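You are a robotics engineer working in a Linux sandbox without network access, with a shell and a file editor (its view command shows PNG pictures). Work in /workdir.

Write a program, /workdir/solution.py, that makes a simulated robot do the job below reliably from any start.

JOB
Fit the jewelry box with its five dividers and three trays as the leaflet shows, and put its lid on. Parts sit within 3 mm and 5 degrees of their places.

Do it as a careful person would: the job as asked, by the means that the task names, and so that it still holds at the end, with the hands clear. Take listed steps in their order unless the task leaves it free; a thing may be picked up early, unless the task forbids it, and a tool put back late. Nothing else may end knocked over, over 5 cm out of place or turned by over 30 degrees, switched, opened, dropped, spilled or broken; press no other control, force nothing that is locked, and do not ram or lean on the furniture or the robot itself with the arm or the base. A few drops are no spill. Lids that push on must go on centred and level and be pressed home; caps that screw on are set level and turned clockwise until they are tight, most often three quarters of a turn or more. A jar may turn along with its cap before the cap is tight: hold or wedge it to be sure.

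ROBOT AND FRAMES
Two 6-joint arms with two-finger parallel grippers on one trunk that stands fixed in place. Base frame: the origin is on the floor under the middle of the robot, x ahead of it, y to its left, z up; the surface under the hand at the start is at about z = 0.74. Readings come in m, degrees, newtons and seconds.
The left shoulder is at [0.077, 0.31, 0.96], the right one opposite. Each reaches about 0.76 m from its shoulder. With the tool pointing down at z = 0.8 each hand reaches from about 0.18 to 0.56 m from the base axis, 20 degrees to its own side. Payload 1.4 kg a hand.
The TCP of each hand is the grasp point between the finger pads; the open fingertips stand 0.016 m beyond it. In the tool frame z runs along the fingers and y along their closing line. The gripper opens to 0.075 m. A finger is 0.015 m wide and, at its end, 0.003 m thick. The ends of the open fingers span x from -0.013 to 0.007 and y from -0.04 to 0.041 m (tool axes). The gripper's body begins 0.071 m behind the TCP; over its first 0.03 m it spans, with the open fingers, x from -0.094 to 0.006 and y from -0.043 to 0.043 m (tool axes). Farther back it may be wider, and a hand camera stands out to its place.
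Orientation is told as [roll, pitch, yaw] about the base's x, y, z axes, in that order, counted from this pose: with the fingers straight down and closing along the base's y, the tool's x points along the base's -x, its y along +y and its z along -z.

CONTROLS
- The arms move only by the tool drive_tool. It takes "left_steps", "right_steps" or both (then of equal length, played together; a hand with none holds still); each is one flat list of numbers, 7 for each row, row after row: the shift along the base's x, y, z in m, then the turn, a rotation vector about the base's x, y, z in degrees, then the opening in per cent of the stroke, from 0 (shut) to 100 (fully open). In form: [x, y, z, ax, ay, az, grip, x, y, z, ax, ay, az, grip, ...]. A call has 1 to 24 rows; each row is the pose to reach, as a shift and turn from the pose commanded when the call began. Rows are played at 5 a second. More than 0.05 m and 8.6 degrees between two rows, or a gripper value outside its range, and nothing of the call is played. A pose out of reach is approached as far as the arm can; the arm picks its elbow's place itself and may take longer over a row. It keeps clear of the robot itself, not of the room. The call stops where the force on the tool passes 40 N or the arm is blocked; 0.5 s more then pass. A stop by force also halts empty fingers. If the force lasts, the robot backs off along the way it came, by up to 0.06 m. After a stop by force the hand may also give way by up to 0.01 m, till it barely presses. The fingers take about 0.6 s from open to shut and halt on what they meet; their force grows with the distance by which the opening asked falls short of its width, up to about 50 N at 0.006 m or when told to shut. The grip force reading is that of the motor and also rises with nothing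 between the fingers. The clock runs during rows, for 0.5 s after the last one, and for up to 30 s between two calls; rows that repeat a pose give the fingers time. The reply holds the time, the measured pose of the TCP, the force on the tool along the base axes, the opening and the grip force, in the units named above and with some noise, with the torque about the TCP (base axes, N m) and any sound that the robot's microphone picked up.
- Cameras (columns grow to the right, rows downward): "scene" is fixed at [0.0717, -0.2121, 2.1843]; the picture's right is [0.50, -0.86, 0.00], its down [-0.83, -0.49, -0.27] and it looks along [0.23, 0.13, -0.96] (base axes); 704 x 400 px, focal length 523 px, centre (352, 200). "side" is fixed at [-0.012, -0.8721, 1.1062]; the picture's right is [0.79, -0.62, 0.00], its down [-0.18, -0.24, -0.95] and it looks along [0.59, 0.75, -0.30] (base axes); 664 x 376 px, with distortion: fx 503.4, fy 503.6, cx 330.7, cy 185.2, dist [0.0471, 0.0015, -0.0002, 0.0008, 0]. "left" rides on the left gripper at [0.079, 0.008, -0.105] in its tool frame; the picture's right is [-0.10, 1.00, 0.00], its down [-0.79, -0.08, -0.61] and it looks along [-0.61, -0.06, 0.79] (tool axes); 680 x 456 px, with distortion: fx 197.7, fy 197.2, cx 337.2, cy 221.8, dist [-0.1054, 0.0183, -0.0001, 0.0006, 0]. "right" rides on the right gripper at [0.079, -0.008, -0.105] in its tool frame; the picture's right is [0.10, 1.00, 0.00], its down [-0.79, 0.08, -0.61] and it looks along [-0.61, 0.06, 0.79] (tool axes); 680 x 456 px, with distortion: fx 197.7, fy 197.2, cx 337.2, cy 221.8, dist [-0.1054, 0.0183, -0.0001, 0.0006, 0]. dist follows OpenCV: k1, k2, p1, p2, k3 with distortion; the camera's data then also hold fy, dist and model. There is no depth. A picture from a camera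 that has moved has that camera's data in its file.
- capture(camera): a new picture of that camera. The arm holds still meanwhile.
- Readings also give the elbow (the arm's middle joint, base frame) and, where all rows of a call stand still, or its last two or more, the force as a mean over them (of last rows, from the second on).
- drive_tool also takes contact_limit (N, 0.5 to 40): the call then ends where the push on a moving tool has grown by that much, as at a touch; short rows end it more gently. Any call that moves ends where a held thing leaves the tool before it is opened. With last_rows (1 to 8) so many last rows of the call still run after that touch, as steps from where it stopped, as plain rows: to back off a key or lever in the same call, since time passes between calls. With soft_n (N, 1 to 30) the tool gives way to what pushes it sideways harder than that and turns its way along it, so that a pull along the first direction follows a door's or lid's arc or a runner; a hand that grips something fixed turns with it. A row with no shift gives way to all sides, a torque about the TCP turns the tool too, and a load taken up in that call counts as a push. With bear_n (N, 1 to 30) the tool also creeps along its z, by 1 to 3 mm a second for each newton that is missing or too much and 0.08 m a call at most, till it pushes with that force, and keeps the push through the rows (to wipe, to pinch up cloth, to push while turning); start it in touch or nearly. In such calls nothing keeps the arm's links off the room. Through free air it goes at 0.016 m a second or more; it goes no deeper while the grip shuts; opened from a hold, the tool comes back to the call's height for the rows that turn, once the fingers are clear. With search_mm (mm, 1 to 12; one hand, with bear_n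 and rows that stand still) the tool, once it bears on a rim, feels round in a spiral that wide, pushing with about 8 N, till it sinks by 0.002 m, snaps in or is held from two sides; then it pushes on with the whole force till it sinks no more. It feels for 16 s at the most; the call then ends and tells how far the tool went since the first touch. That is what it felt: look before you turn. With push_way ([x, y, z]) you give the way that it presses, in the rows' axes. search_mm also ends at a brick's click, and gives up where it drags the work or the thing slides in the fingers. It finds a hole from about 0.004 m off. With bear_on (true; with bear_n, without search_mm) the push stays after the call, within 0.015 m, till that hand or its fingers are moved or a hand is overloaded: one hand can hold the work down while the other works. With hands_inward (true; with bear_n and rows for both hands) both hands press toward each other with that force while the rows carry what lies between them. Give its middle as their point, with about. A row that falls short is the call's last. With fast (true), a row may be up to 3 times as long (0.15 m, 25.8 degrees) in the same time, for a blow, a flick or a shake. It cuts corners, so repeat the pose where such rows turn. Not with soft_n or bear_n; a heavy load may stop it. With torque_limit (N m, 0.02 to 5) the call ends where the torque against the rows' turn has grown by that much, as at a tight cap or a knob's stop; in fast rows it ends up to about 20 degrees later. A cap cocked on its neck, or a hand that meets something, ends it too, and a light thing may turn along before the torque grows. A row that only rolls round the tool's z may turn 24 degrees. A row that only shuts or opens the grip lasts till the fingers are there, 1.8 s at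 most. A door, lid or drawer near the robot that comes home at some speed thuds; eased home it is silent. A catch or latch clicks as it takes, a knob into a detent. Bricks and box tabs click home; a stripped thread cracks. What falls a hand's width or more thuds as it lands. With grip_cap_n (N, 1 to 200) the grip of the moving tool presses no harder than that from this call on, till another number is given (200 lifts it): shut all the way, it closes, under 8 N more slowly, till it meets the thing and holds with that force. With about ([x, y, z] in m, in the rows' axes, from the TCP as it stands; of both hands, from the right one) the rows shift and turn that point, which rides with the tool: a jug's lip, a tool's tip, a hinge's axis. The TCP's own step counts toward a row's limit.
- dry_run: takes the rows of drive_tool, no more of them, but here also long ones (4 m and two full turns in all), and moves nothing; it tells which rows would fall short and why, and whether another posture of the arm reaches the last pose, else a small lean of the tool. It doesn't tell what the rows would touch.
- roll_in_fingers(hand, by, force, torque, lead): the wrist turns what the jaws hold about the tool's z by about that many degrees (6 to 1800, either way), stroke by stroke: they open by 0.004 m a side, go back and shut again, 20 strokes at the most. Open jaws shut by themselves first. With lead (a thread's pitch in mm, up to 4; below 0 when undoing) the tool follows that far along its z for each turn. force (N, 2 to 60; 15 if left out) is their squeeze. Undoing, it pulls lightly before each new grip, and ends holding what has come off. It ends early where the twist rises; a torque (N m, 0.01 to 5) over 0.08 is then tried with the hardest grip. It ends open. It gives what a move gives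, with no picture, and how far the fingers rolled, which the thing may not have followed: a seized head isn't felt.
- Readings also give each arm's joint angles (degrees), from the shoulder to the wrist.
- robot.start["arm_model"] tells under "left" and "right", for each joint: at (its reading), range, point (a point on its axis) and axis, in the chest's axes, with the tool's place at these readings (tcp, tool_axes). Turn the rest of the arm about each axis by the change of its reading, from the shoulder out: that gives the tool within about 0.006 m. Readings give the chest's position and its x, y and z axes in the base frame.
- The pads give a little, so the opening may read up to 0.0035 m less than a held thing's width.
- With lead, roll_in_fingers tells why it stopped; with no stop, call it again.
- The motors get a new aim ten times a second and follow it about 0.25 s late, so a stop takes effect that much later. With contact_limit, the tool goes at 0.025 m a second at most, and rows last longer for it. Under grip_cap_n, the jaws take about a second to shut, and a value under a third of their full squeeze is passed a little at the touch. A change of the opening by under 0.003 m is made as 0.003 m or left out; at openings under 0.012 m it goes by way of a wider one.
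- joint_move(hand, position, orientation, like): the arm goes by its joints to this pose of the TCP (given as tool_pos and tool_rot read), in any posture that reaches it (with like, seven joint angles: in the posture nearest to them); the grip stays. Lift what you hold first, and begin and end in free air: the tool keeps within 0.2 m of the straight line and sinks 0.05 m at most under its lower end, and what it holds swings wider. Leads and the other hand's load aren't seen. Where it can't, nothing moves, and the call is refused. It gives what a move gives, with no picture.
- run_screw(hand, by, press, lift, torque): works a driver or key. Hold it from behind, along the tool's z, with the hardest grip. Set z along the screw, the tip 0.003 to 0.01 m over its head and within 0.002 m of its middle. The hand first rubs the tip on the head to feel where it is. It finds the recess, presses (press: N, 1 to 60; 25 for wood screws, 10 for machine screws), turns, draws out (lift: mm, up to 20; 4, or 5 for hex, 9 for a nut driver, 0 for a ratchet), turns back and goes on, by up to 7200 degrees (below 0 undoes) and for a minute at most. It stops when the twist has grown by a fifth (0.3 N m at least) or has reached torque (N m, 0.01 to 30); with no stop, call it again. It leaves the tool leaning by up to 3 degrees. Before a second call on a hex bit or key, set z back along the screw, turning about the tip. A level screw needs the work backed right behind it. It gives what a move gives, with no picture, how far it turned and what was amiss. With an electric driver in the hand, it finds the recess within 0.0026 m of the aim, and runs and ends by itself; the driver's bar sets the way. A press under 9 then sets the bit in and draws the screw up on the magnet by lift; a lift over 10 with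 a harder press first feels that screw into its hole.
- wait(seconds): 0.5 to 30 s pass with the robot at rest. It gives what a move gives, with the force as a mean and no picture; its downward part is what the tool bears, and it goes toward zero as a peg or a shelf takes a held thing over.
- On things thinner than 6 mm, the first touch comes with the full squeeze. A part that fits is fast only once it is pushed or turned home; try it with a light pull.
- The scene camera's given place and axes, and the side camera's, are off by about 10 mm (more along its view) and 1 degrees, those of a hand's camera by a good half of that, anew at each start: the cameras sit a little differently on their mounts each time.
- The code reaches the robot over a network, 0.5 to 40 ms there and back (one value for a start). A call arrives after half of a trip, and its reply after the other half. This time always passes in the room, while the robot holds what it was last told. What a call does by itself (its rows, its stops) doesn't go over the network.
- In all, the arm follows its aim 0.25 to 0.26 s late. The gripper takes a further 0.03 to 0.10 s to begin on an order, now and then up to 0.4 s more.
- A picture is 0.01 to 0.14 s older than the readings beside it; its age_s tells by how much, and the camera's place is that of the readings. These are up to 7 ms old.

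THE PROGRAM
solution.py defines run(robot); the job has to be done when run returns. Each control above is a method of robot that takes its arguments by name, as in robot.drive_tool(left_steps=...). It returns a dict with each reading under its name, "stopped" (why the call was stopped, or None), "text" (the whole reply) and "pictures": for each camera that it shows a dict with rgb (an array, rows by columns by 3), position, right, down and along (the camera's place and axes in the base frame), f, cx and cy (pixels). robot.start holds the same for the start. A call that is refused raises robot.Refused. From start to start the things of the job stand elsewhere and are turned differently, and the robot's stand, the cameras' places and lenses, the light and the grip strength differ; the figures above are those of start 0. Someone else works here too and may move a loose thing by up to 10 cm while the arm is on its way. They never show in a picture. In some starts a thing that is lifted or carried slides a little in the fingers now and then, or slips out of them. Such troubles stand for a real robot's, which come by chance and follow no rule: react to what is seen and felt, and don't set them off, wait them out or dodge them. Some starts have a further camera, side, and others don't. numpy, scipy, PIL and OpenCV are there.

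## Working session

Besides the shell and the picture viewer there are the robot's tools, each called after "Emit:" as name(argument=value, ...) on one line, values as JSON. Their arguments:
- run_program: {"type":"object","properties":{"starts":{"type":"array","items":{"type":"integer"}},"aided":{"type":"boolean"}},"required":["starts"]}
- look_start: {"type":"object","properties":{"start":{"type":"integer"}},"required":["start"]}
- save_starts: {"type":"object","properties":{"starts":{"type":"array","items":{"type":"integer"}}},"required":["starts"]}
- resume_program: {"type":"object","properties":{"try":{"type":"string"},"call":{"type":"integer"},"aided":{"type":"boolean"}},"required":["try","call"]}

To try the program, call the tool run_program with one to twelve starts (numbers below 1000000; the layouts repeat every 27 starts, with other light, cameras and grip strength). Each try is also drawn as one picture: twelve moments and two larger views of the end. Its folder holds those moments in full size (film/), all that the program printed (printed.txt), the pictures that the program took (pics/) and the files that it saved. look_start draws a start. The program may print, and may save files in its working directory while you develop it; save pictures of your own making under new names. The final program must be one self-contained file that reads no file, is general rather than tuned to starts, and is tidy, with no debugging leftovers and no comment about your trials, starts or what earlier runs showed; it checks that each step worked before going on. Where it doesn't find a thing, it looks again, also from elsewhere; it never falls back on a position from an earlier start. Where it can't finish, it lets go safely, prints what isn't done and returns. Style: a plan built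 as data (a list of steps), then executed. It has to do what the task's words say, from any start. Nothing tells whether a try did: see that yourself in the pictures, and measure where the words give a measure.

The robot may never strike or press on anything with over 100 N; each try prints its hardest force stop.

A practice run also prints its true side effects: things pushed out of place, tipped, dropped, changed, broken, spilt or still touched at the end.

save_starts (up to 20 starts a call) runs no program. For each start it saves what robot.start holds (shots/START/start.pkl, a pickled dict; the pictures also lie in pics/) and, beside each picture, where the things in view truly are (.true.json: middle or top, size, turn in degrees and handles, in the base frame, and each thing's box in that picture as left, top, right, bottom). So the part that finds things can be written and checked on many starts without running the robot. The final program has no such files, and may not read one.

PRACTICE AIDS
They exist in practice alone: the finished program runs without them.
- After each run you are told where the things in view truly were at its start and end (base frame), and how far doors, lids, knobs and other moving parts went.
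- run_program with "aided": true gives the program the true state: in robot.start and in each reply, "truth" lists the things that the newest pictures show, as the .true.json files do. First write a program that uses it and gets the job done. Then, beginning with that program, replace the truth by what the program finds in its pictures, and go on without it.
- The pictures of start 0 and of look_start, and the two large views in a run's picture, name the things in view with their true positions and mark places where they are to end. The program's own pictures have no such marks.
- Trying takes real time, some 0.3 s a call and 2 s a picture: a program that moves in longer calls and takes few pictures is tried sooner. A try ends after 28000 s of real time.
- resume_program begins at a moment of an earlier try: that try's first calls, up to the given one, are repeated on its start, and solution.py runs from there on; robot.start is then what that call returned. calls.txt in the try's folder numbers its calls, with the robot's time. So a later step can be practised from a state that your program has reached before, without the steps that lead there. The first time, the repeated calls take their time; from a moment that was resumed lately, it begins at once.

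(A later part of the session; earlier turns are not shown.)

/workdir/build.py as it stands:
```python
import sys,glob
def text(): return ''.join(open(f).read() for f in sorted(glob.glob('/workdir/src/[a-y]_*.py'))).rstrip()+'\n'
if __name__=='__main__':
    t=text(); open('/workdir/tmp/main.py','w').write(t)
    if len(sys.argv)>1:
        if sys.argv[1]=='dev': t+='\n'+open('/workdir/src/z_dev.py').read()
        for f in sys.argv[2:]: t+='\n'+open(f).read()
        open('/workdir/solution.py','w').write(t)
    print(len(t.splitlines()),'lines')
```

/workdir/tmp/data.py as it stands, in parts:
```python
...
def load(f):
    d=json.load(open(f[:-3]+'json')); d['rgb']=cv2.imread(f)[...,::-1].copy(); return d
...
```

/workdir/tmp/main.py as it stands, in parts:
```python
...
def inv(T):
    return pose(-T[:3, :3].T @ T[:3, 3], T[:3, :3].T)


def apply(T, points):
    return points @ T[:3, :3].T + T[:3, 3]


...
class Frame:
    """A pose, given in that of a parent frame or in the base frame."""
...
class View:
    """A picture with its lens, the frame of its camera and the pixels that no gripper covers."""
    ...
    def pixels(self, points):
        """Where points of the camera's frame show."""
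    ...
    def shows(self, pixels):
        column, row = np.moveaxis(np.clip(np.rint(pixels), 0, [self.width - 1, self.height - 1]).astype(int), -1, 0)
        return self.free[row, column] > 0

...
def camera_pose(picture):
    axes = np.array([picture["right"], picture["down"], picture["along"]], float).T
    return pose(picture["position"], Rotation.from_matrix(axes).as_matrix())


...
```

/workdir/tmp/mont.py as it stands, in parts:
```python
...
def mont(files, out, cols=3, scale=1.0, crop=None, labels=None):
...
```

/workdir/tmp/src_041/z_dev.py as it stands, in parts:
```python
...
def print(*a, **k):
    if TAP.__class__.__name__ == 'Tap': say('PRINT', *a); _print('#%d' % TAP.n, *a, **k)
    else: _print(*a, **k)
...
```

Emit:
run_program(starts=[1000,1001,1002,1003,1004,1005,1006,1007,1008,1009,1010,1011])

```text
start 1000: the program ran to its end; ended at 796 s after 808 calls; force stops 0; side effects: none; picture: runs/041_start1000/film.png
truly, at the start (base frame, m): jewelry box middle [0.503, 0.11, 0.771], turned -72.0 degrees; long divider middle [0.594, 0.389, 0.763], turned -92.0 degrees; long divider middle [0.642, 0.387, 0.763], turned -92.0 degrees; short divider middle [0.45, 0.395, 0.763], turned -92.0 degrees; short divider middle [0.498, 0.393, 0.763], turned -92.0 degrees; short divider middle [0.546, 0.391, 0.763], turned -92.0 degrees; red-lined tray middle [0.545, -0.28, 0.758], turned 35.0 degrees; green-lined tray middle [0.683, 0.01, 0.749], turned -117.0 degrees; blue-lined tray middle [0.471, -0.121, 0.758], turned 48.0 degrees; jewelry box lid middle [0.706, -0.259, 0.766], turned 78.0 degrees; tray board middle [0.579, -0.215, 0.744], turned -92.0 degrees; divider board middle [0.57, 0.39, 0.749], turned -92.0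 degrees
truly, at the end (base frame, m): jewelry box middle [0.38, 0.072, 0.771], turned -79.0 degrees; long divider middle [0.4, 0.076, 0.762], turned -79.0 degrees; long divider middle [0.359, 0.068, 0.762], turned -79.0 degrees; short divider middle [0.388, 0.027, 0.762], turned -169.0 degrees; short divider middle [0.38, 0.072, 0.762], turned -169.0 degrees; short divider middle [0.371, 0.116, 0.762], turned -169.0 degrees; red-lined tray middle [0.369, 0.13, 0.785], turned 102.0 degrees; green-lined tray middle [0.38, 0.072, 0.785], turned -78.0 degrees; blue-lined tray middle [0.391, 0.012, 0.785], turned 101.0 degrees; jewelry box lid middle [0.379, 0.072, 0.814], turned 101.0 degrees; divider board middle [0.569, 0.39, 0.749], turned -92.0 degrees
done

start 1001: the program ran to its end; ended at 928 s after 931 calls; force stops 0; side effects: none; picture: runs/041_start1001/film.png
truly, at the start (base frame, m): jewelry box middle [0.514, 0.123, 0.771], turned -97.0 degrees; long divider middle [0.542, 0.443, 0.763], turned -104.0 degrees; long divider middle [0.588, 0.431, 0.763], turned -104.0 degrees; short divider middle [0.402, 0.477, 0.763], turned -104.0 degrees; short divider middle [0.448, 0.465, 0.763], turned -104.0 degrees; short divider middle [0.495, 0.454, 0.763], turned -104.0 degrees; red-lined tray middle [0.319, 0.011, 0.754], turned 88.0 degrees; green-lined tray middle [0.347, -0.091, 0.757], turned -65.0 degrees; blue-lined tray middle [0.562, -0.108, 0.758], turned 162.0 degrees; jewelry box lid middle [0.386, -0.319, 0.764], turned -111.0 degrees; tray board middle [0.507, -0.162, 0.744], turned -93.0 degrees; divider board middle [0.518, 0.448, 0.749], turned -104.0 degrees
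truly, at the end (base frame, m): jewelry box middle [0.325, 0.087, 0.771], turned -79.0 degrees; long divider middle [0.345, 0.091, 0.762], turned 101.0 degrees; long divider middle [0.305, 0.083, 0.762], turned 101.0 degrees; short divider middle [0.333, 0.042, 0.762], turned -169.0 degrees; short divider middle [0.325, 0.087, 0.762], turned -169.0 degrees; short divider middle [0.317, 0.131, 0.762], turned -169.0 degrees; red-lined tray middle [0.314, 0.145, 0.785], turned -79.0 degrees; green-lined tray middle [0.325, 0.088, 0.785], turned -79.0 degrees; blue-lined tray middle [0.337, 0.028, 0.785], turned -79.0 degrees; jewelry box lid middle [0.324, 0.086, 0.814], turned -79.0 degrees; divider board middle [0.521, 0.448, 0.749], turned -104.0 degrees
done

start 1002: the program ran to its end; ended at 866 s after 825 calls; force stops 0; side effects: none; picture: runs/041_start1002/film.png
truly, at the start (base frame, m): jewelry box middle [0.455, 0.001, 0.771], turned -109.0 degrees; long divider middle [0.541, 0.309, 0.763], turned -92.0 degrees; long divider middle [0.589, 0.307, 0.763], turned -92.0 degrees; short divider middle [0.397, 0.313, 0.763], turned -92.0 degrees; short divider middle [0.445, 0.311, 0.763], turned -92.0 degrees; short divider middle [0.493, 0.31, 0.763], turned -92.0 degrees; red-lined tray middle [0.333, -0.467, 0.756], turned 180.0 degrees; green-lined tray middle [0.355, -0.231, 0.758], turned 130.0 degrees; blue-lined tray middle [0.413, -0.347, 0.758], turned -85.0 degrees; jewelry box lid middle [0.597, -0.353, 0.766], turned 11.0 degrees; tray board middle [0.495, -0.34, 0.744], turned -85.0 degrees; divider board middle [0.517, 0.309, 0.749], turned -92.0 degrees
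truly, at the end (base frame, m): jewelry box middle [0.398, 0.022, 0.771], turned -80.0 degrees; long divider middle [0.419, 0.026, 0.762], turned 100.0 degrees; long divider middle [0.378, 0.018, 0.762], turned -80.0 degrees; short divider middle [0.406, -0.022, 0.762], turned -170.0 degrees; short divider middle [0.398, 0.022, 0.762], turned -170.0 degrees; short divider middle [0.39, 0.067, 0.762], turned -170.0 degrees; red-lined tray middle [0.389, 0.08, 0.785], turned -80.0 degrees; green-lined tray middle [0.399, 0.021, 0.785], turned -80.0 degrees; blue-lined tray middle [0.409, -0.037, 0.785], turned -80.0 degrees; jewelry box lid middle [0.398, 0.023, 0.814], turned 100.0 degrees; tray board middle [0.495, -0.34, 0.744], turned -85.0 degrees; divider board middle [0.517, 0.309, 0.749], turned -92.0 degrees
put the green tray in the middle: the right arm stopped: stopped in row 4 (right hand): the held thing left the tool; the commanded pose is now the measured one
done

start 1003: the program ran to its end; ended at 835 s after 800 calls; force stops 0; side effects: none; picture: runs/041_start1003/film.png
truly, at the start (base frame, m): jewelry box middle [0.485, 0.013, 0.771], turned -76.0 degrees; long divider middle [0.545, 0.294, 0.763], turned -95.0 degrees; long divider middle [0.593, 0.29, 0.763], turned -95.0 degrees; short divider middle [0.402, 0.306, 0.763], turned -95.0 degrees; short divider middle [0.45, 0.302, 0.763], turned -95.0 degrees; short divider middle [0.498, 0.298, 0.763], turned -95.0 degrees; red-lined tray middle [0.433, -0.411, 0.758], turned 165.0 degrees; green-lined tray middle [0.294, -0.125, 0.749], turned -29.0 degrees; blue-lined tray middle [0.432, -0.285, 0.758], turned -90.0 degrees; jewelry box lid middle [0.603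, -0.244, 0.766], turned 82.0 degrees; tray board middle [0.514, -0.285, 0.744], turned -90.0 degrees; divider board middle [0.522, 0.296, 0.749], turned -95.0 degrees
truly, at the end (base frame, m): jewelry box middle [0.365, 0.045, 0.771], turned -99.0 degrees; long divider middle [0.385, 0.043, 0.762], turned 81.0 degrees; long divider middle [0.345, 0.049, 0.762], turned -99.0 degrees; short divider middle [0.358, 0.001, 0.762], turned 171.0 degrees; short divider middle [0.365, 0.046, 0.762], turned 171.0 degrees; short divider middle [0.373, 0.09, 0.762], turned 171.0 degrees; red-lined tray middle [0.375, 0.104, 0.785], turned -99.0 degrees; green-lined tray middle [0.365, 0.045, 0.785], turned -99.0 degrees; blue-lined tray middle [0.355, -0.014, 0.785], turned -99.0 degrees; jewelry box lid middle [0.365, 0.045, 0.814], turned 81.0 degrees; divider board middle [0.522, 0.296, 0.749], turned -95.0 degrees; tray board middle [0.514, -0.285, 0.744], turned -90.0 degrees
done

start 1004: the program ran to its end; ended at 823 s after 794 calls; force stops 0; side effects: none; picture: runs/041_start1004/film.png
truly, at the start (base frame, m): jewelry box middle [0.495, 0.058, 0.771], turned -68.0 degrees; long divider middle [0.544, 0.35, 0.763], turned -91.0 degrees; long divider middle [0.592, 0.349, 0.763], turned -91.0 degrees; short divider middle [0.4, 0.353, 0.763], turned -91.0 degrees; short divider middle [0.448, 0.352, 0.763], turned -91.0 degrees; short divider middle [0.496, 0.351, 0.763], turned -91.0 degrees; red-lined tray middle [0.38, -0.426, 0.754], turned 101.0 degrees; green-lined tray middle [0.474, -0.148, 0.758], turned -113.0 degrees; blue-lined tray middle [0.415, -0.291, 0.758], turned 37.0 degrees; jewelry box lid middle [0.631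, -0.359, 0.766], turned -48.0 degrees; tray board middle [0.517, -0.258, 0.744], turned -95.0 degrees; divider board middle [0.52, 0.351, 0.749], turned -91.0 degrees
truly, at the end (base frame, m): jewelry box middle [0.406, 0.042, 0.771], turned -76.0 degrees; long divider middle [0.426, 0.048, 0.762], turned -76.0 degrees; long divider middle [0.386, 0.037, 0.762], turned 104.0 degrees; short divider middle [0.417, -0.001, 0.762], turned -166.0 degrees; short divider middle [0.406, 0.042, 0.762], turned -166.0 degrees; short divider middle [0.395, 0.086, 0.762], turned -166.0 degrees; red-lined tray middle [0.392, 0.1, 0.785], turned -76.0 degrees; green-lined tray middle [0.407, 0.042, 0.785], turned -76.0 degrees; blue-lined tray middle [0.421, -0.014, 0.785], turned 104.0 degrees; jewelry box lid middle [0.406, 0.042, 0.814], turned 104.0 degrees; divider board middle [0.521, 0.351, 0.749], turned -91.0 degrees; tray board middle [0.517, -0.258, 0.744], turned -95.0 degrees
slide the box within reach of both arms: the box is not where it was
done

start 1005: the program ran to its end; ended at 899 s after 878 calls; force stops 0; side effects: none; picture: runs/041_start1005/film.png
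truly, at the start (base frame, m): jewelry box middle [0.488, -0.006, 0.771], turned -121.0 degrees; long divider middle [0.552, 0.321, 0.763], turned -89.0 degrees; long divider middle [0.6, 0.322, 0.763], turned -89.0 degrees; short divider middle [0.408, 0.318, 0.763], turned -89.0 degrees; short divider middle [0.456, 0.319, 0.763], turned -89.0 degrees; short divider middle [0.504, 0.32, 0.763], turned -89.0 degrees; red-lined tray middle [0.444, -0.518, 0.749], turned -90.0 degrees; green-lined tray middle [0.325, -0.179, 0.754], turned 95.0 degrees; blue-lined tray middle [0.394, -0.328, 0.758], turned 74.0 degrees; jewelry box lid middle [0.691, -0.357, 0.765], turned -161.0 degrees; tray board middle [0.522, -0.314, 0.744], turned -90.0 degrees; divider board middle [0.528, 0.32, 0.749], turned -89.0 degrees
truly, at the end (base frame, m): jewelry box middle [0.403, 0.017, 0.771], turned -103.0 degrees; long divider middle [0.423, 0.012, 0.762], turned 77.0 degrees; long divider middle [0.383, 0.021, 0.762], turned 77.0 degrees; short divider middle [0.393, -0.027, 0.762], turned 167.0 degrees; short divider middle [0.403, 0.016, 0.762], turned 167.0 degrees; short divider middle [0.413, 0.061, 0.762], turned 168.0 degrees; red-lined tray middle [0.417, 0.075, 0.785], turned 77.0 degrees; green-lined tray middle [0.403, 0.016, 0.785], turned 77.0 degrees; blue-lined tray middle [0.39, -0.041, 0.785], turned 77.0 degrees; jewelry box lid middle [0.403, 0.016, 0.814], turned -102.0 degrees; tray board middle [0.522, -0.314, 0.744], turned -90.0 degrees; divider board middle [0.531, 0.32, 0.749], turned -89.0 degrees
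done

start 1006: the program ran to its end; ended at 831 s after 823 calls; force stops 0; side effects: none; picture: runs/041_start1006/film.png
truly, at the start (base frame, m): jewelry box middle [0.553, 0.078, 0.771], turned -104.0 degrees; long divider middle [0.602, 0.389, 0.763], turned -90.0 degrees; long divider middle [0.65, 0.388, 0.763], turned -90.0 degrees; short divider middle [0.458, 0.39, 0.763], turned -90.0 degrees; short divider middle [0.506, 0.39, 0.763], turned -90.0 degrees; short divider middle [0.554, 0.389, 0.763], turned -90.0 degrees; red-lined tray middle [0.491, -0.358, 0.758], turned 80.0 degrees; green-lined tray middle [0.381, -0.095, 0.754], turned -93.0 degrees; blue-lined tray middle [0.443, -0.234, 0.758], turned -2.0 degrees; jewelry box lid middle [0.721, -0.268, 0.766], turned 130.0 degrees; tray board middle [0.578, -0.223, 0.744], turned -91.0 degrees; divider board middle [0.578, 0.389, 0.749], turned -90.0 degrees
truly, at the end (base frame, m): jewelry box middle [0.361, 0.061, 0.771], turned -89.0 degrees; long divider middle [0.381, 0.062, 0.762], turned -89.0 degrees; long divider middle [0.34, 0.062, 0.762], turned -89.0 degrees; short divider middle [0.362, 0.017, 0.762], turned -179.0 degrees; short divider middle [0.36, 0.062, 0.762], turned -180.0 degrees; short divider middle [0.36, 0.107, 0.762], turned 0.0 degrees; red-lined tray middle [0.361, 0.122, 0.785], turned 91.0 degrees; green-lined tray middle [0.361, 0.062, 0.785], turned -90.0 degrees; blue-lined tray middle [0.361, 0.002, 0.785], turned 90.0 degrees; jewelry box lid middle [0.361, 0.062, 0.814], turned 91.0 degrees; divider board middle [0.574, 0.387, 0.749], turned -91.0 degrees
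done

start 1007: the program ran to its end; ended at 796 s after 808 calls; force stops 0; side effects: none; picture: runs/041_start1007/film.png
truly, at the start (base frame, m): jewelry box middle [0.516, 0.113, 0.771], turned -59.0 degrees; long divider middle [0.599, 0.417, 0.763], turned -84.0 degrees; long divider middle [0.647, 0.422, 0.763], turned -84.0 degrees; short divider middle [0.456, 0.402, 0.763], turned -84.0 degrees; short divider middle [0.504, 0.407, 0.763], turned -84.0 degrees; short divider middle [0.551, 0.412, 0.763], turned -84.0 degrees; red-lined tray middle [0.451, -0.348, 0.758], turned -148.0 degrees; green-lined tray middle [0.625, -0.09, 0.755], turned -93.0 degrees; blue-lined tray middle [0.44, -0.175, 0.758], turned 78.0 degrees; jewelry box lid middle [0.629, -0.291, 0.766], turned 73.0 degrees; tray board middle [0.544, -0.234, 0.744], turned -98.0 degrees; divider board middle [0.575, 0.415, 0.749], turned -84.0 degrees
truly, at the end (base frame, m): jewelry box middle [0.396, 0.045, 0.771], turned -76.0 degrees; long divider middle [0.416, 0.05, 0.762], turned -77.0 degrees; long divider middle [0.376, 0.041, 0.762], turned -77.0 degrees; short divider middle [0.406, 0.002, 0.762], turned -166.0 degrees; short divider middle [0.396, 0.046, 0.762], turned -166.0 degrees; short divider middle [0.386, 0.09, 0.762], turned 13.0 degrees; red-lined tray middle [0.382, 0.103, 0.785], turned -77.0 degrees; green-lined tray middle [0.397, 0.045, 0.785], turned -77.0 degrees; blue-lined tray middle [0.41, -0.013, 0.785], turned 103.0 degrees; jewelry box lid middle [0.396, 0.045, 0.814], turned 103.0 degrees; divider board middle [0.572, 0.414, 0.749], turned -84.0 degrees
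done

start 1008: the program ran to its end; ended at 1109 s after 967 calls; force stops 0; side effects: none; picture: runs/041_start1008/film.png
truly, at the start (base frame, m): jewelry box middle [0.502, 0.008, 0.771], turned -86.0 degrees; long divider middle [0.559, 0.282, 0.763], turned -91.0 degrees; long divider middle [0.607, 0.282, 0.763], turned -91.0 degrees; short divider middle [0.415, 0.284, 0.763], turned -91.0 degrees; short divider middle [0.463, 0.284, 0.763], turned -91.0 degrees; short divider middle [0.511, 0.283, 0.763], turned -91.0 degrees; red-lined tray middle [0.436, -0.478, 0.757], turned 19.0 degrees; green-lined tray middle [0.556, -0.207, 0.758], turned 91.0 degrees; blue-lined tray middle [0.327, -0.122, 0.749], turned 83.0 degrees; jewelry box lid middle [0.65, -0.355, 0.766], turned 165.0 degrees; tray board middle [0.524, -0.335, 0.744], turned -96.0 degrees; divider board middle [0.535, 0.283, 0.749], turned -91.0 degrees
truly, at the end (base frame, m): jewelry box middle [0.406, 0.017, 0.771], turned -100.0 degrees; long divider middle [0.386, 0.021, 0.762], turned 80.0 degrees; long divider middle [0.426, 0.013, 0.762], turned 80.0 degrees; short divider middle [0.398, -0.028, 0.762], turned 170.0 degrees; short divider middle [0.405, 0.017, 0.762], turned 170.0 degrees; short divider middle [0.414, 0.061, 0.762], turned 170.0 degrees; red-lined tray middle [0.417, 0.075, 0.785], turned 80.0 degrees; green-lined tray middle [0.407, 0.017, 0.785], turned 80.0 degrees; blue-lined tray middle [0.396, -0.041, 0.785], turned 80.0 degrees; jewelry box lid middle [0.407, 0.017, 0.814], turned -100.0 degrees; tray board middle [0.524, -0.335, 0.744], turned -96.0 degrees; divider board middle [0.538, 0.283, 0.749], turned -91.0 degrees
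slide the box within reach of both arms: the box is not where it was
fit the far long divider: the long has slipped out of the fingers
done

start 1009: the program ran to its end; ended at 837 s after 779 calls; force stops 0; side effects: none; picture: runs/041_start1009/film.png
truly, at the start (base frame, m): jewelry box middle [0.475, 0.163, 0.771], turned -105.0 degrees; long divider middle [0.541, 0.452, 0.763], turned -88.0 degrees; long divider middle [0.589, 0.454, 0.763], turned -88.0 degrees; short divider middle [0.397, 0.447, 0.763], turned -88.0 degrees; short divider middle [0.445, 0.449, 0.763], turned -88.0 degrees; short divider middle [0.493, 0.451, 0.763], turned -88.0 degrees; red-lined tray middle [0.363, -0.255, 0.758], turned 86.0 degrees; green-lined tray middle [0.311, -0.038, 0.754], turned 23.0 degrees; blue-lined tray middle [0.444, -0.115, 0.758], turned -104.0 degrees; jewelry box lid middle [0.64, -0.212, 0.766], turned -96.0 degrees; tray board middle [0.511, -0.138, 0.744], turned -93.0 degrees
truly, at the end (base frame, m): jewelry box middle [0.4, 0.124, 0.771], turned -103.0 degrees; long divider middle [0.421, 0.119, 0.762], turned -103.0 degrees; long divider middle [0.381, 0.129, 0.762], turned -103.0 degrees; short divider middle [0.391, 0.08, 0.762], turned 167.0 degrees; short divider middle [0.401, 0.124, 0.762], turned 167.0 degrees; short divider middle [0.411, 0.168, 0.762], turned 167.0 degrees; red-lined tray middle [0.414, 0.182, 0.785], turned 77.0 degrees; green-lined tray middle [0.4, 0.123, 0.785], turned 77.0 degrees; blue-lined tray middle [0.387, 0.065, 0.785], turned -103.0 degrees; jewelry box lid middle [0.401, 0.124, 0.814], turned -103.0 degrees; divider board middle [0.519, 0.451, 0.749], turned -88.0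 degrees
done

start 1010: the program ran to its end; ended at 872 s after 810 calls; force stops 0; side effects: none; picture: runs/041_start1010/film.png
truly, at the start (base frame, m): jewelry box middle [0.498, 0.061, 0.771], turned -88.0 degrees; long divider middle [0.561, 0.402, 0.763], turned -87.0 degrees; long divider middle [0.609, 0.404, 0.763], turned -87.0 degrees; short divider middle [0.417, 0.395, 0.763], turned -87.0 degrees; short divider middle [0.465, 0.397, 0.763], turned -87.0 degrees; short divider middle [0.513, 0.399, 0.763], turned -87.0 degrees; red-lined tray middle [0.38, -0.322, 0.758], turned 36.0 degrees; green-lined tray middle [0.292, -0.048, 0.749], turned 23.0 degrees; blue-lined tray middle [0.454, -0.219, 0.758], turned -91.0 degrees; jewelry box lid middle [0.616, -0.303, 0.766], turned 92.0 degrees; divider board middle [0.537, 0.401, 0.749], turned -87.0 degrees; tray board middle [0.536, -0.22, 0.744], turned -91.0 degrees
truly, at the end (base frame, m): jewelry box middle [0.402, 0.038, 0.771], turned -80.0 degrees; long divider middle [0.423, 0.042, 0.762], turned 100.0 degrees; long divider middle [0.382, 0.034, 0.762], turned -80.0 degrees; short divider middle [0.41, -0.006, 0.762], turned -170.0 degrees; short divider middle [0.403, 0.038, 0.762], turned -170.0 degrees; short divider middle [0.395, 0.083, 0.762], turned 10.0 degrees; red-lined tray middle [0.393, 0.096, 0.785], turned 100.0 degrees; green-lined tray middle [0.402, 0.038, 0.785], turned -80.0 degrees; blue-lined tray middle [0.413, -0.021, 0.785], turned -80.0 degrees; jewelry box lid middle [0.402, 0.038, 0.814], turned -80.0 degrees; divider board middle [0.537, 0.4, 0.749], turned -88.0 degrees
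done

start 1011: the program ran to its end; ended at 828 s after 833 calls; force stops 0; side effects: none; picture: runs/041_start1011/film.png
truly, at the start (base frame, m): jewelry box middle [0.519, 0.025, 0.771], turned -72.0 degrees; long divider middle [0.567, 0.364, 0.763], turned -92.0 degrees; long divider middle [0.615, 0.362, 0.763], turned -92.0 degrees; short divider middle [0.423, 0.367, 0.763], turned -92.0 degrees; short divider middle [0.471, 0.366, 0.763], turned -92.0 degrees; short divider middle [0.519, 0.365, 0.763], turned -92.0 degrees; red-lined tray middle [0.379, -0.391, 0.758], turned 158.0 degrees; green-lined tray middle [0.298, -0.089, 0.749], turned 178.0 degrees; blue-lined tray middle [0.417, -0.268, 0.758], turned -93.0 degrees; jewelry box lid middle [0.572, -0.256, 0.766], turned 79.0 degrees; tray board middle [0.499, -0.273, 0.744], turned -93.0 degrees; divider board middle [0.543, 0.364, 0.749], turned -92.0 degrees
truly, at the end (base frame, m): jewelry box middle [0.409, 0.042, 0.771], turned -77.0 degrees; long divider middle [0.43, 0.046, 0.762], turned 103.0 degrees; long divider middle [0.39, 0.037, 0.762], turned -77.0 degrees; short divider middle [0.419, -0.002, 0.762], turned -167.0 degrees; short divider middle [0.41, 0.042, 0.762], turned -167.0 degrees; short divider middle [0.4, 0.085, 0.762], turned -167.0 degrees; red-lined tray middle [0.397, 0.1, 0.785], turned -77.0 degrees; green-lined tray middle [0.409, 0.041, 0.785], turned 103.0 degrees; blue-lined tray middle [0.423, -0.017, 0.785], turned -77.0 degrees; jewelry box lid middle [0.41, 0.042, 0.814], turned 103.0 degrees; divider board middle [0.545, 0.364, 0.749], turned -91.0 degrees; tray board middle [0.499, -0.273, 0.744], turned -93.0 degrees
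done
```

```bash
cd /workdir; cp solution.py tmp/final_041.py; ls runs/041_start1000 shots/3 shots/3/pics; python - <<'E'
import json,glob,cv2,numpy as np
d=json.load(open(glob.glob('/workdir/shots/3/pics/*scene.true.json')[0]))
print(str(d)[:1500])
E
```

```text
runs/041_start1000:
calls.txt
film
film.png
pics
printed.txt
solution.py

shots/3:
pics
start.pkl

shots/3/pics:
000_left.json
000_left.png
000_left.true.json
000_right.json
000_right.png
000_right.true.json
000_scene.json
000_scene.png
000_scene.true.json
000_side.json
000_side.png
000_side.true.json
{'time_s': 0.0, 'things': [{'name': 'jewelry box', 'centre': [0.455, 0.001, 0.771], 'size': [0.2, 0.14, 0.062], 'yaw': -109.0, 'tilt': 0, 'foot_top_z': [0.74, 0.802], 'box': [315, 122, 365, 200]}, {'name': 'long divider', 'centre': [0.54, 0.309, 0.763], 'size': [0.183, 0.006, 0.028], 'yaw': -92.0, 'tilt': 0, 'foot_top_z': [0.749, 0.777], 'box': [267, 76, 312, 110]}, {'name': 'long divider', 'centre': [0.588, 0.307, 0.763], 'size': [0.183, 0.006, 0.028], 'yaw': -92.0, 'tilt': 0, 'foot_top_z': [0.749, 0.777], 'box': [276, 66, 321, 99]}, {'name': 'short divider', 'centre': [0.396, 0.313, 0.763], 'size': [0.123, 0.006, 0.028], 'yaw': -92.0, 'tilt': 0, 'foot_top_z': [0.749, 0.777], 'box': [247, 113, 279, 137]}, {'name': 'short divider', 'centre': [0.444, 0.311, 0.763], 'size': [0.123, 0.006, 0.028], 'yaw': -92.0, 'tilt': 0, 'foot_top_z': [0.749, 0.777], 'box': [256, 102, 288, 127]}, {'name': 'short divider', 'centre': [0.492, 0.31, 0.763], 'size': [0.123, 0.006, 0.028], 'yaw': -92.0, 'tilt': 0, 'foot_top_z': [0.749, 0.777], 'box': [265, 91, 296, 116]}, {'name': 'red-lined tray', 'centre': [0.333, -0.467, 0.756], 'size': [0.058, 0.116, 0.018], 'yaw': -180.0, 'tilt': 12, 'foot_top_z': [0.74, 0.772], 'box': [434, 256, 477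, 293]}, {'name': 'green-lined tray', 'centre': [0.355, -0.231, 0.758], 'size': [0.058, 0.116, 0.018], 'yaw': 130.0, 'tilt': 0, 'foot_top_z': [0.749, 0.767], 'box': [386, 207, 407, 246]}, {'name': 'blue-lined tray', 'centre': [0.413, -0.346, 0.758], 'size': [0.058, 0
```

View /workdir/runs/041_start1008/film.png

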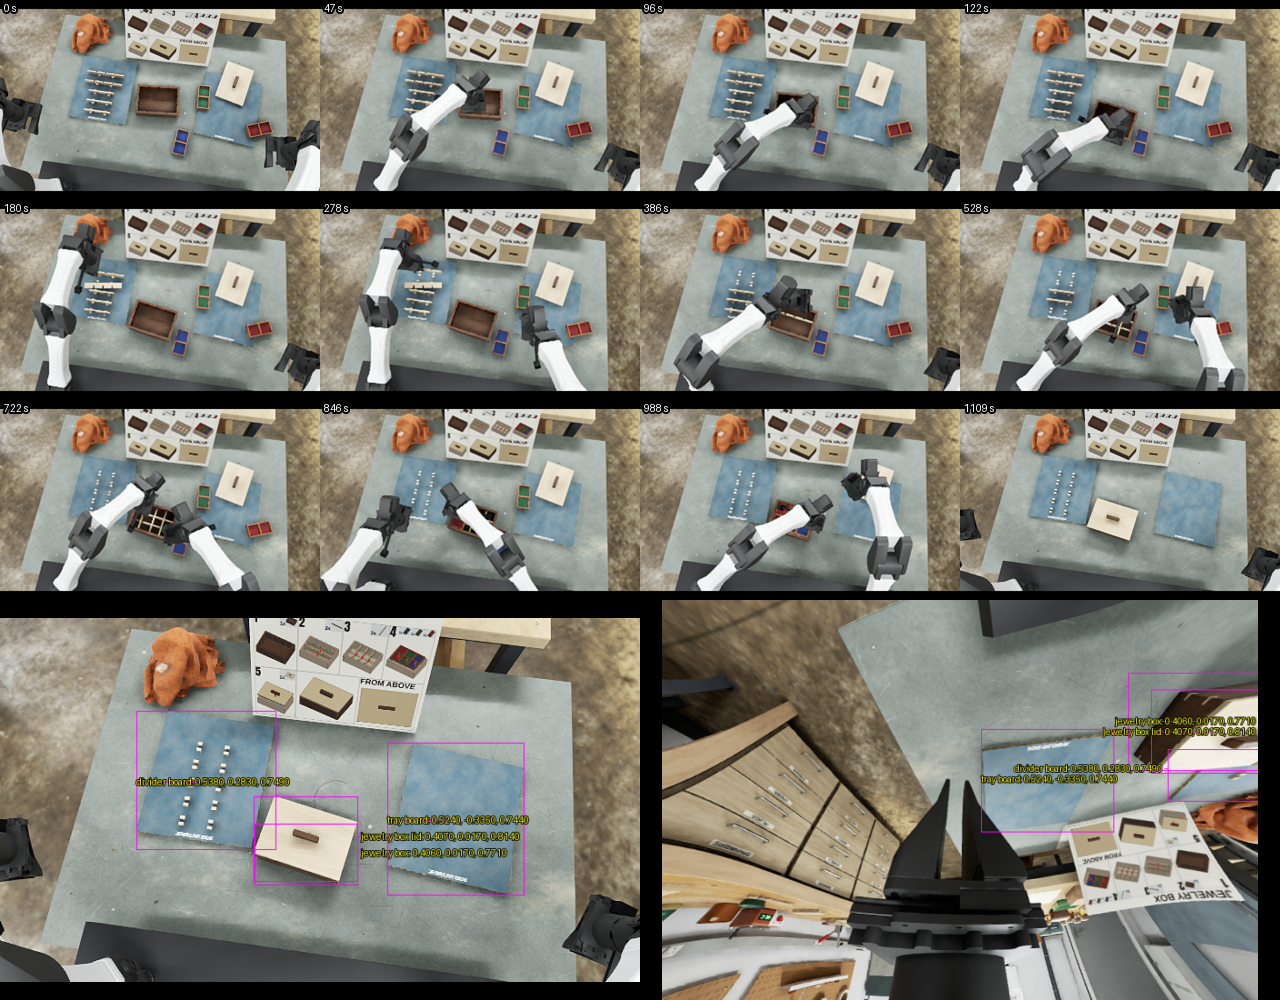

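```bash
cd /workdir; cat > tmp/t_leaf.py <<'E'
exec(open('/workdir/tmp/dev.py').read())
ims=[];L=[]
for n in range(27):
    st=pickle.load(open(f'/workdir/shots/{n}/start.pkl','rb'))
    tr=json.load(open(f'/workdir/shots/{n}/pics/000_scene.true.json'))['things']
    b=[t for t in tr if t['name']=='jewelry box']
    by=b[0]['centre'][1] if b else 0.05
    best=None
    for cam,p in st['pictures'].items():
        v=View(p,Frame(camera_pose(p)))
        a,c=np.meshgrid(np.linspace(0.32,-0.32,400),np.linspace(0.38,-0.02,250))
        P=np.dstack([0.72+c*0.45,by+a,0.74+c*0.89])
        loc=apply(inv(v.camera.T),P); px=v.pixels(loc); ok=v.shows(px)
        res=np.linalg.norm(px[100,210]-px[100,190])*np.linalg.norm(px[110,200]-px[90,200])*ok[40:200,80:320].mean()**3
        im=cv2.remap(p['rgb'][...,::-1].copy(),px.astype(np.float32),None,cv2.INTER_CUBIC)
        if best is None or res>best[0]: best=res,im,cam
    ims.append(best[1]); L.append(f'{n} {best[2]}')
mont(ims,'/workdir/tmp/v.png',5,1.0,labels=L)
E
python build.py; python tmp/t_leaf.py
```

```text
1996 lines
```

View /workdir/tmp/v.png

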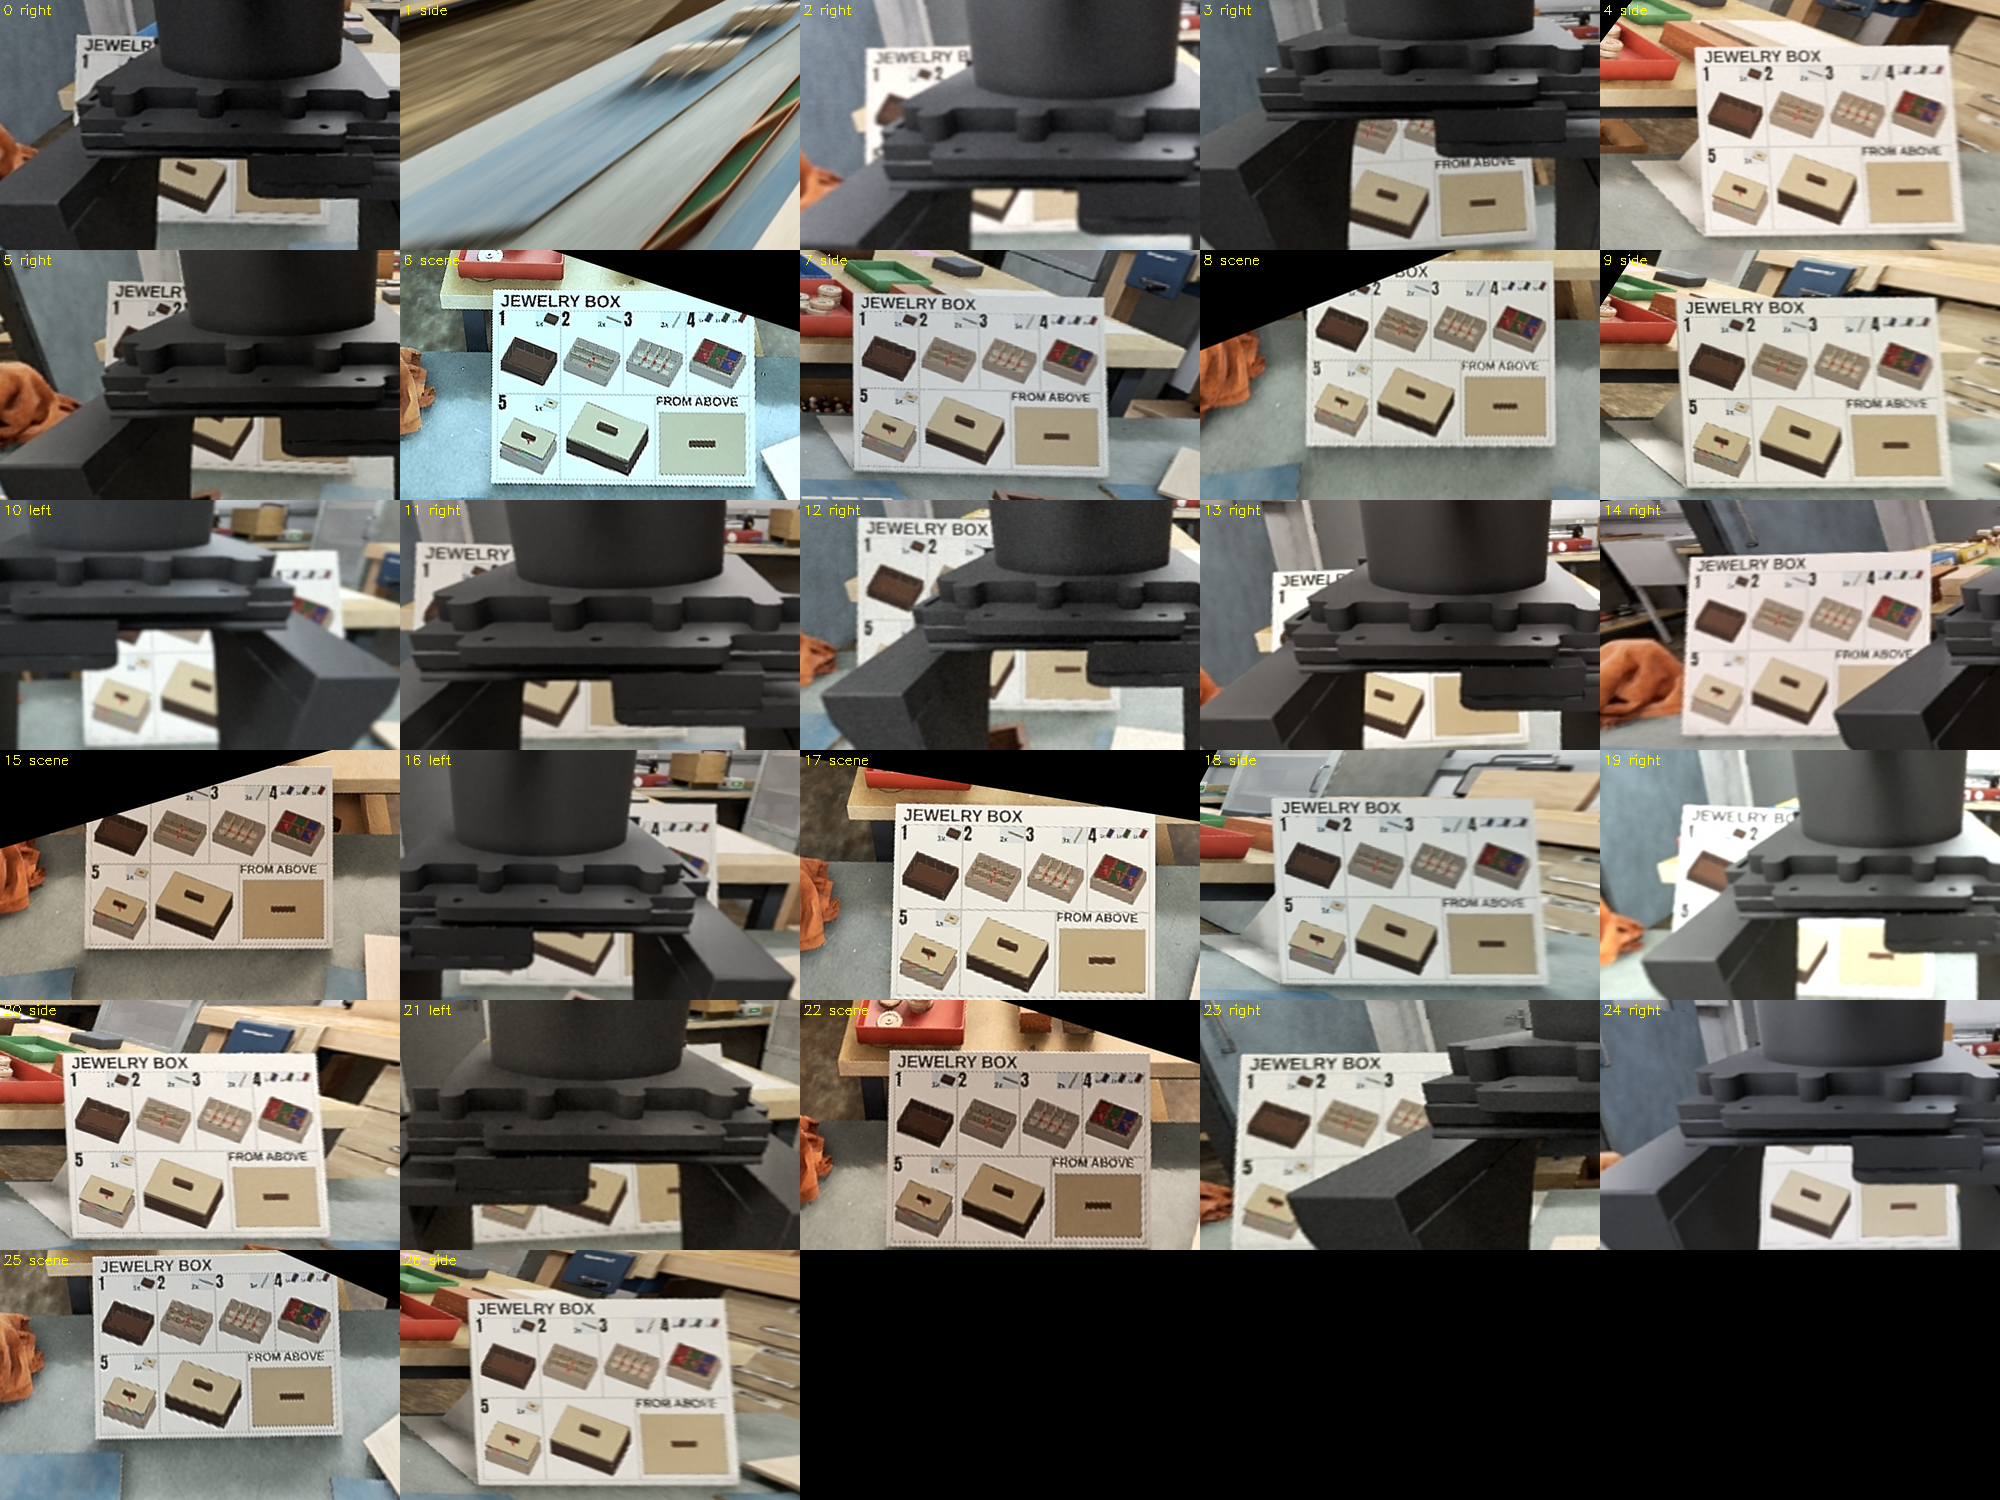

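```bash
cd /workdir; sed -i 's/for n in range(27):/for n in (0,1,2,3,5,10,11,12,13,16,19,21,23,24):/; s/for cam,p in st\[.pictures.\].items():/for cam,p in [("scene",st["pictures"]["scene"])]:/' tmp/t_leaf.py; python tmp/t_leaf.py; grep -h -E "slipped|left the tool" runs/0{18,2?,3?,41}_*/printed.txt | sed -E 's/^#[0-9]+ //; s/: the (left|right) arm.*left the tool.*/: left tool/' | sort | uniq -c | sort -rn; ls -d runs/0{18,2?,3?,41}_* | wc -l
```

```text
      8 fit the right short divider: left tool
      6 put the lid on: left tool
      6 fit the left short divider: left tool
      3 put the green tray in the middle: left tool
      3 fit the middle short divider: left tool
      3 fit the far long divider: left tool
      1 put the red tray on the left: left tool
      1 put the blue tray on the right: left tool
      1 fit the near long divider: the long has slipped out of the fingers
      1 fit the middle short divider: the short has slipped out of the fingers
      1 fit the far long divider: the long has slipped out of the fingers
139
```

View /workdir/tmp/v.png

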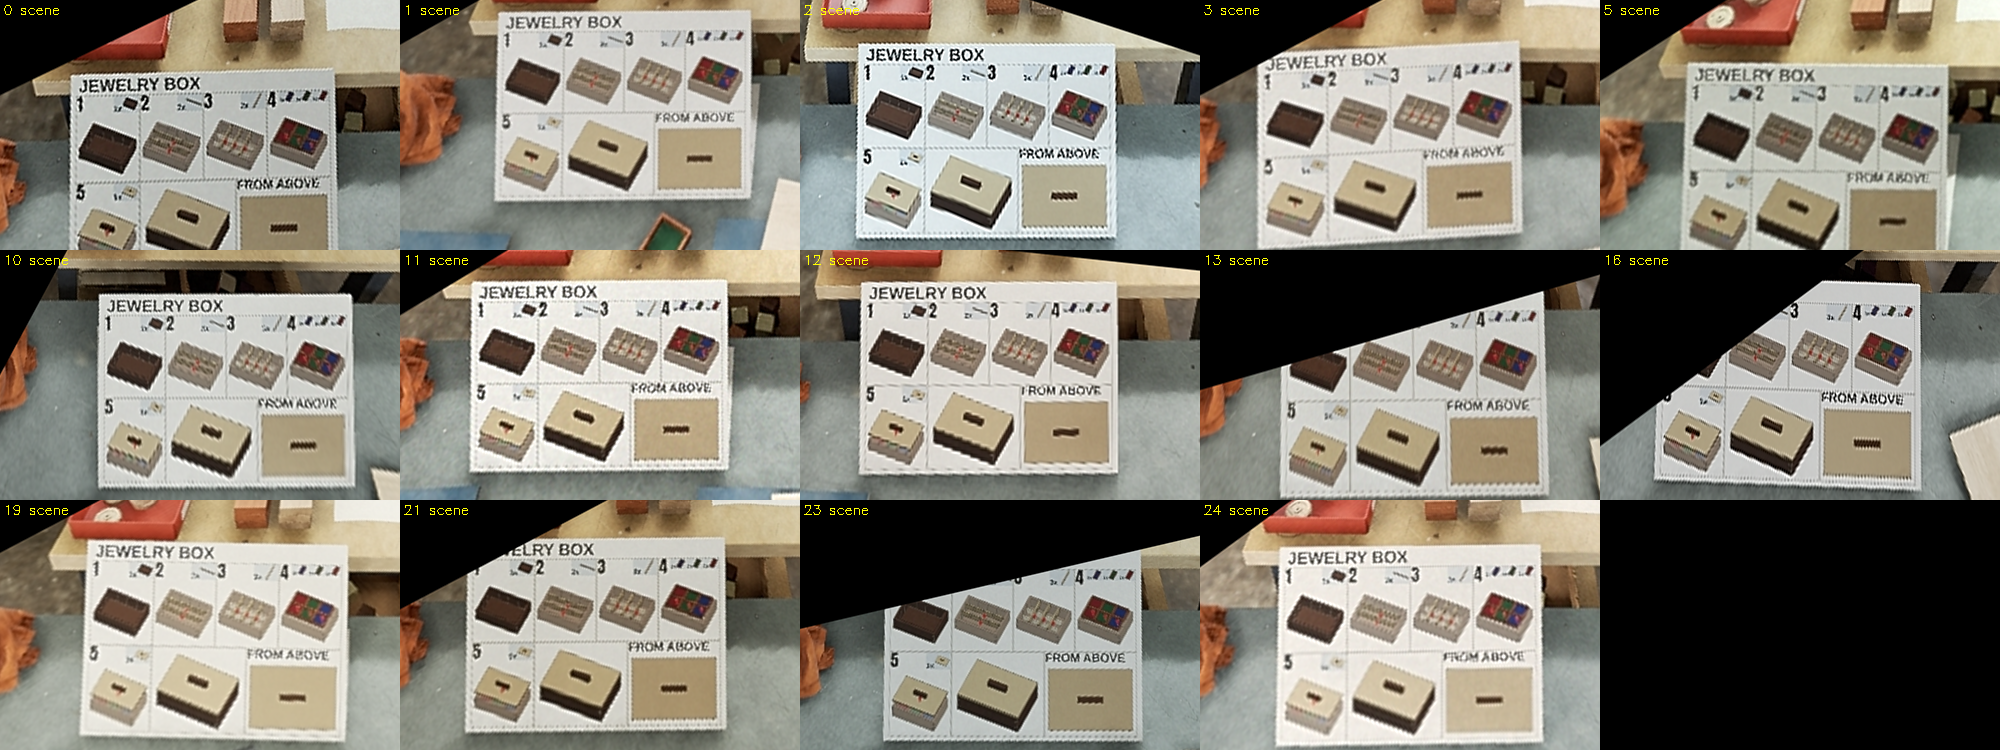

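```bash
cd /workdir; python build.py dev
```

```text
2131 lines
```

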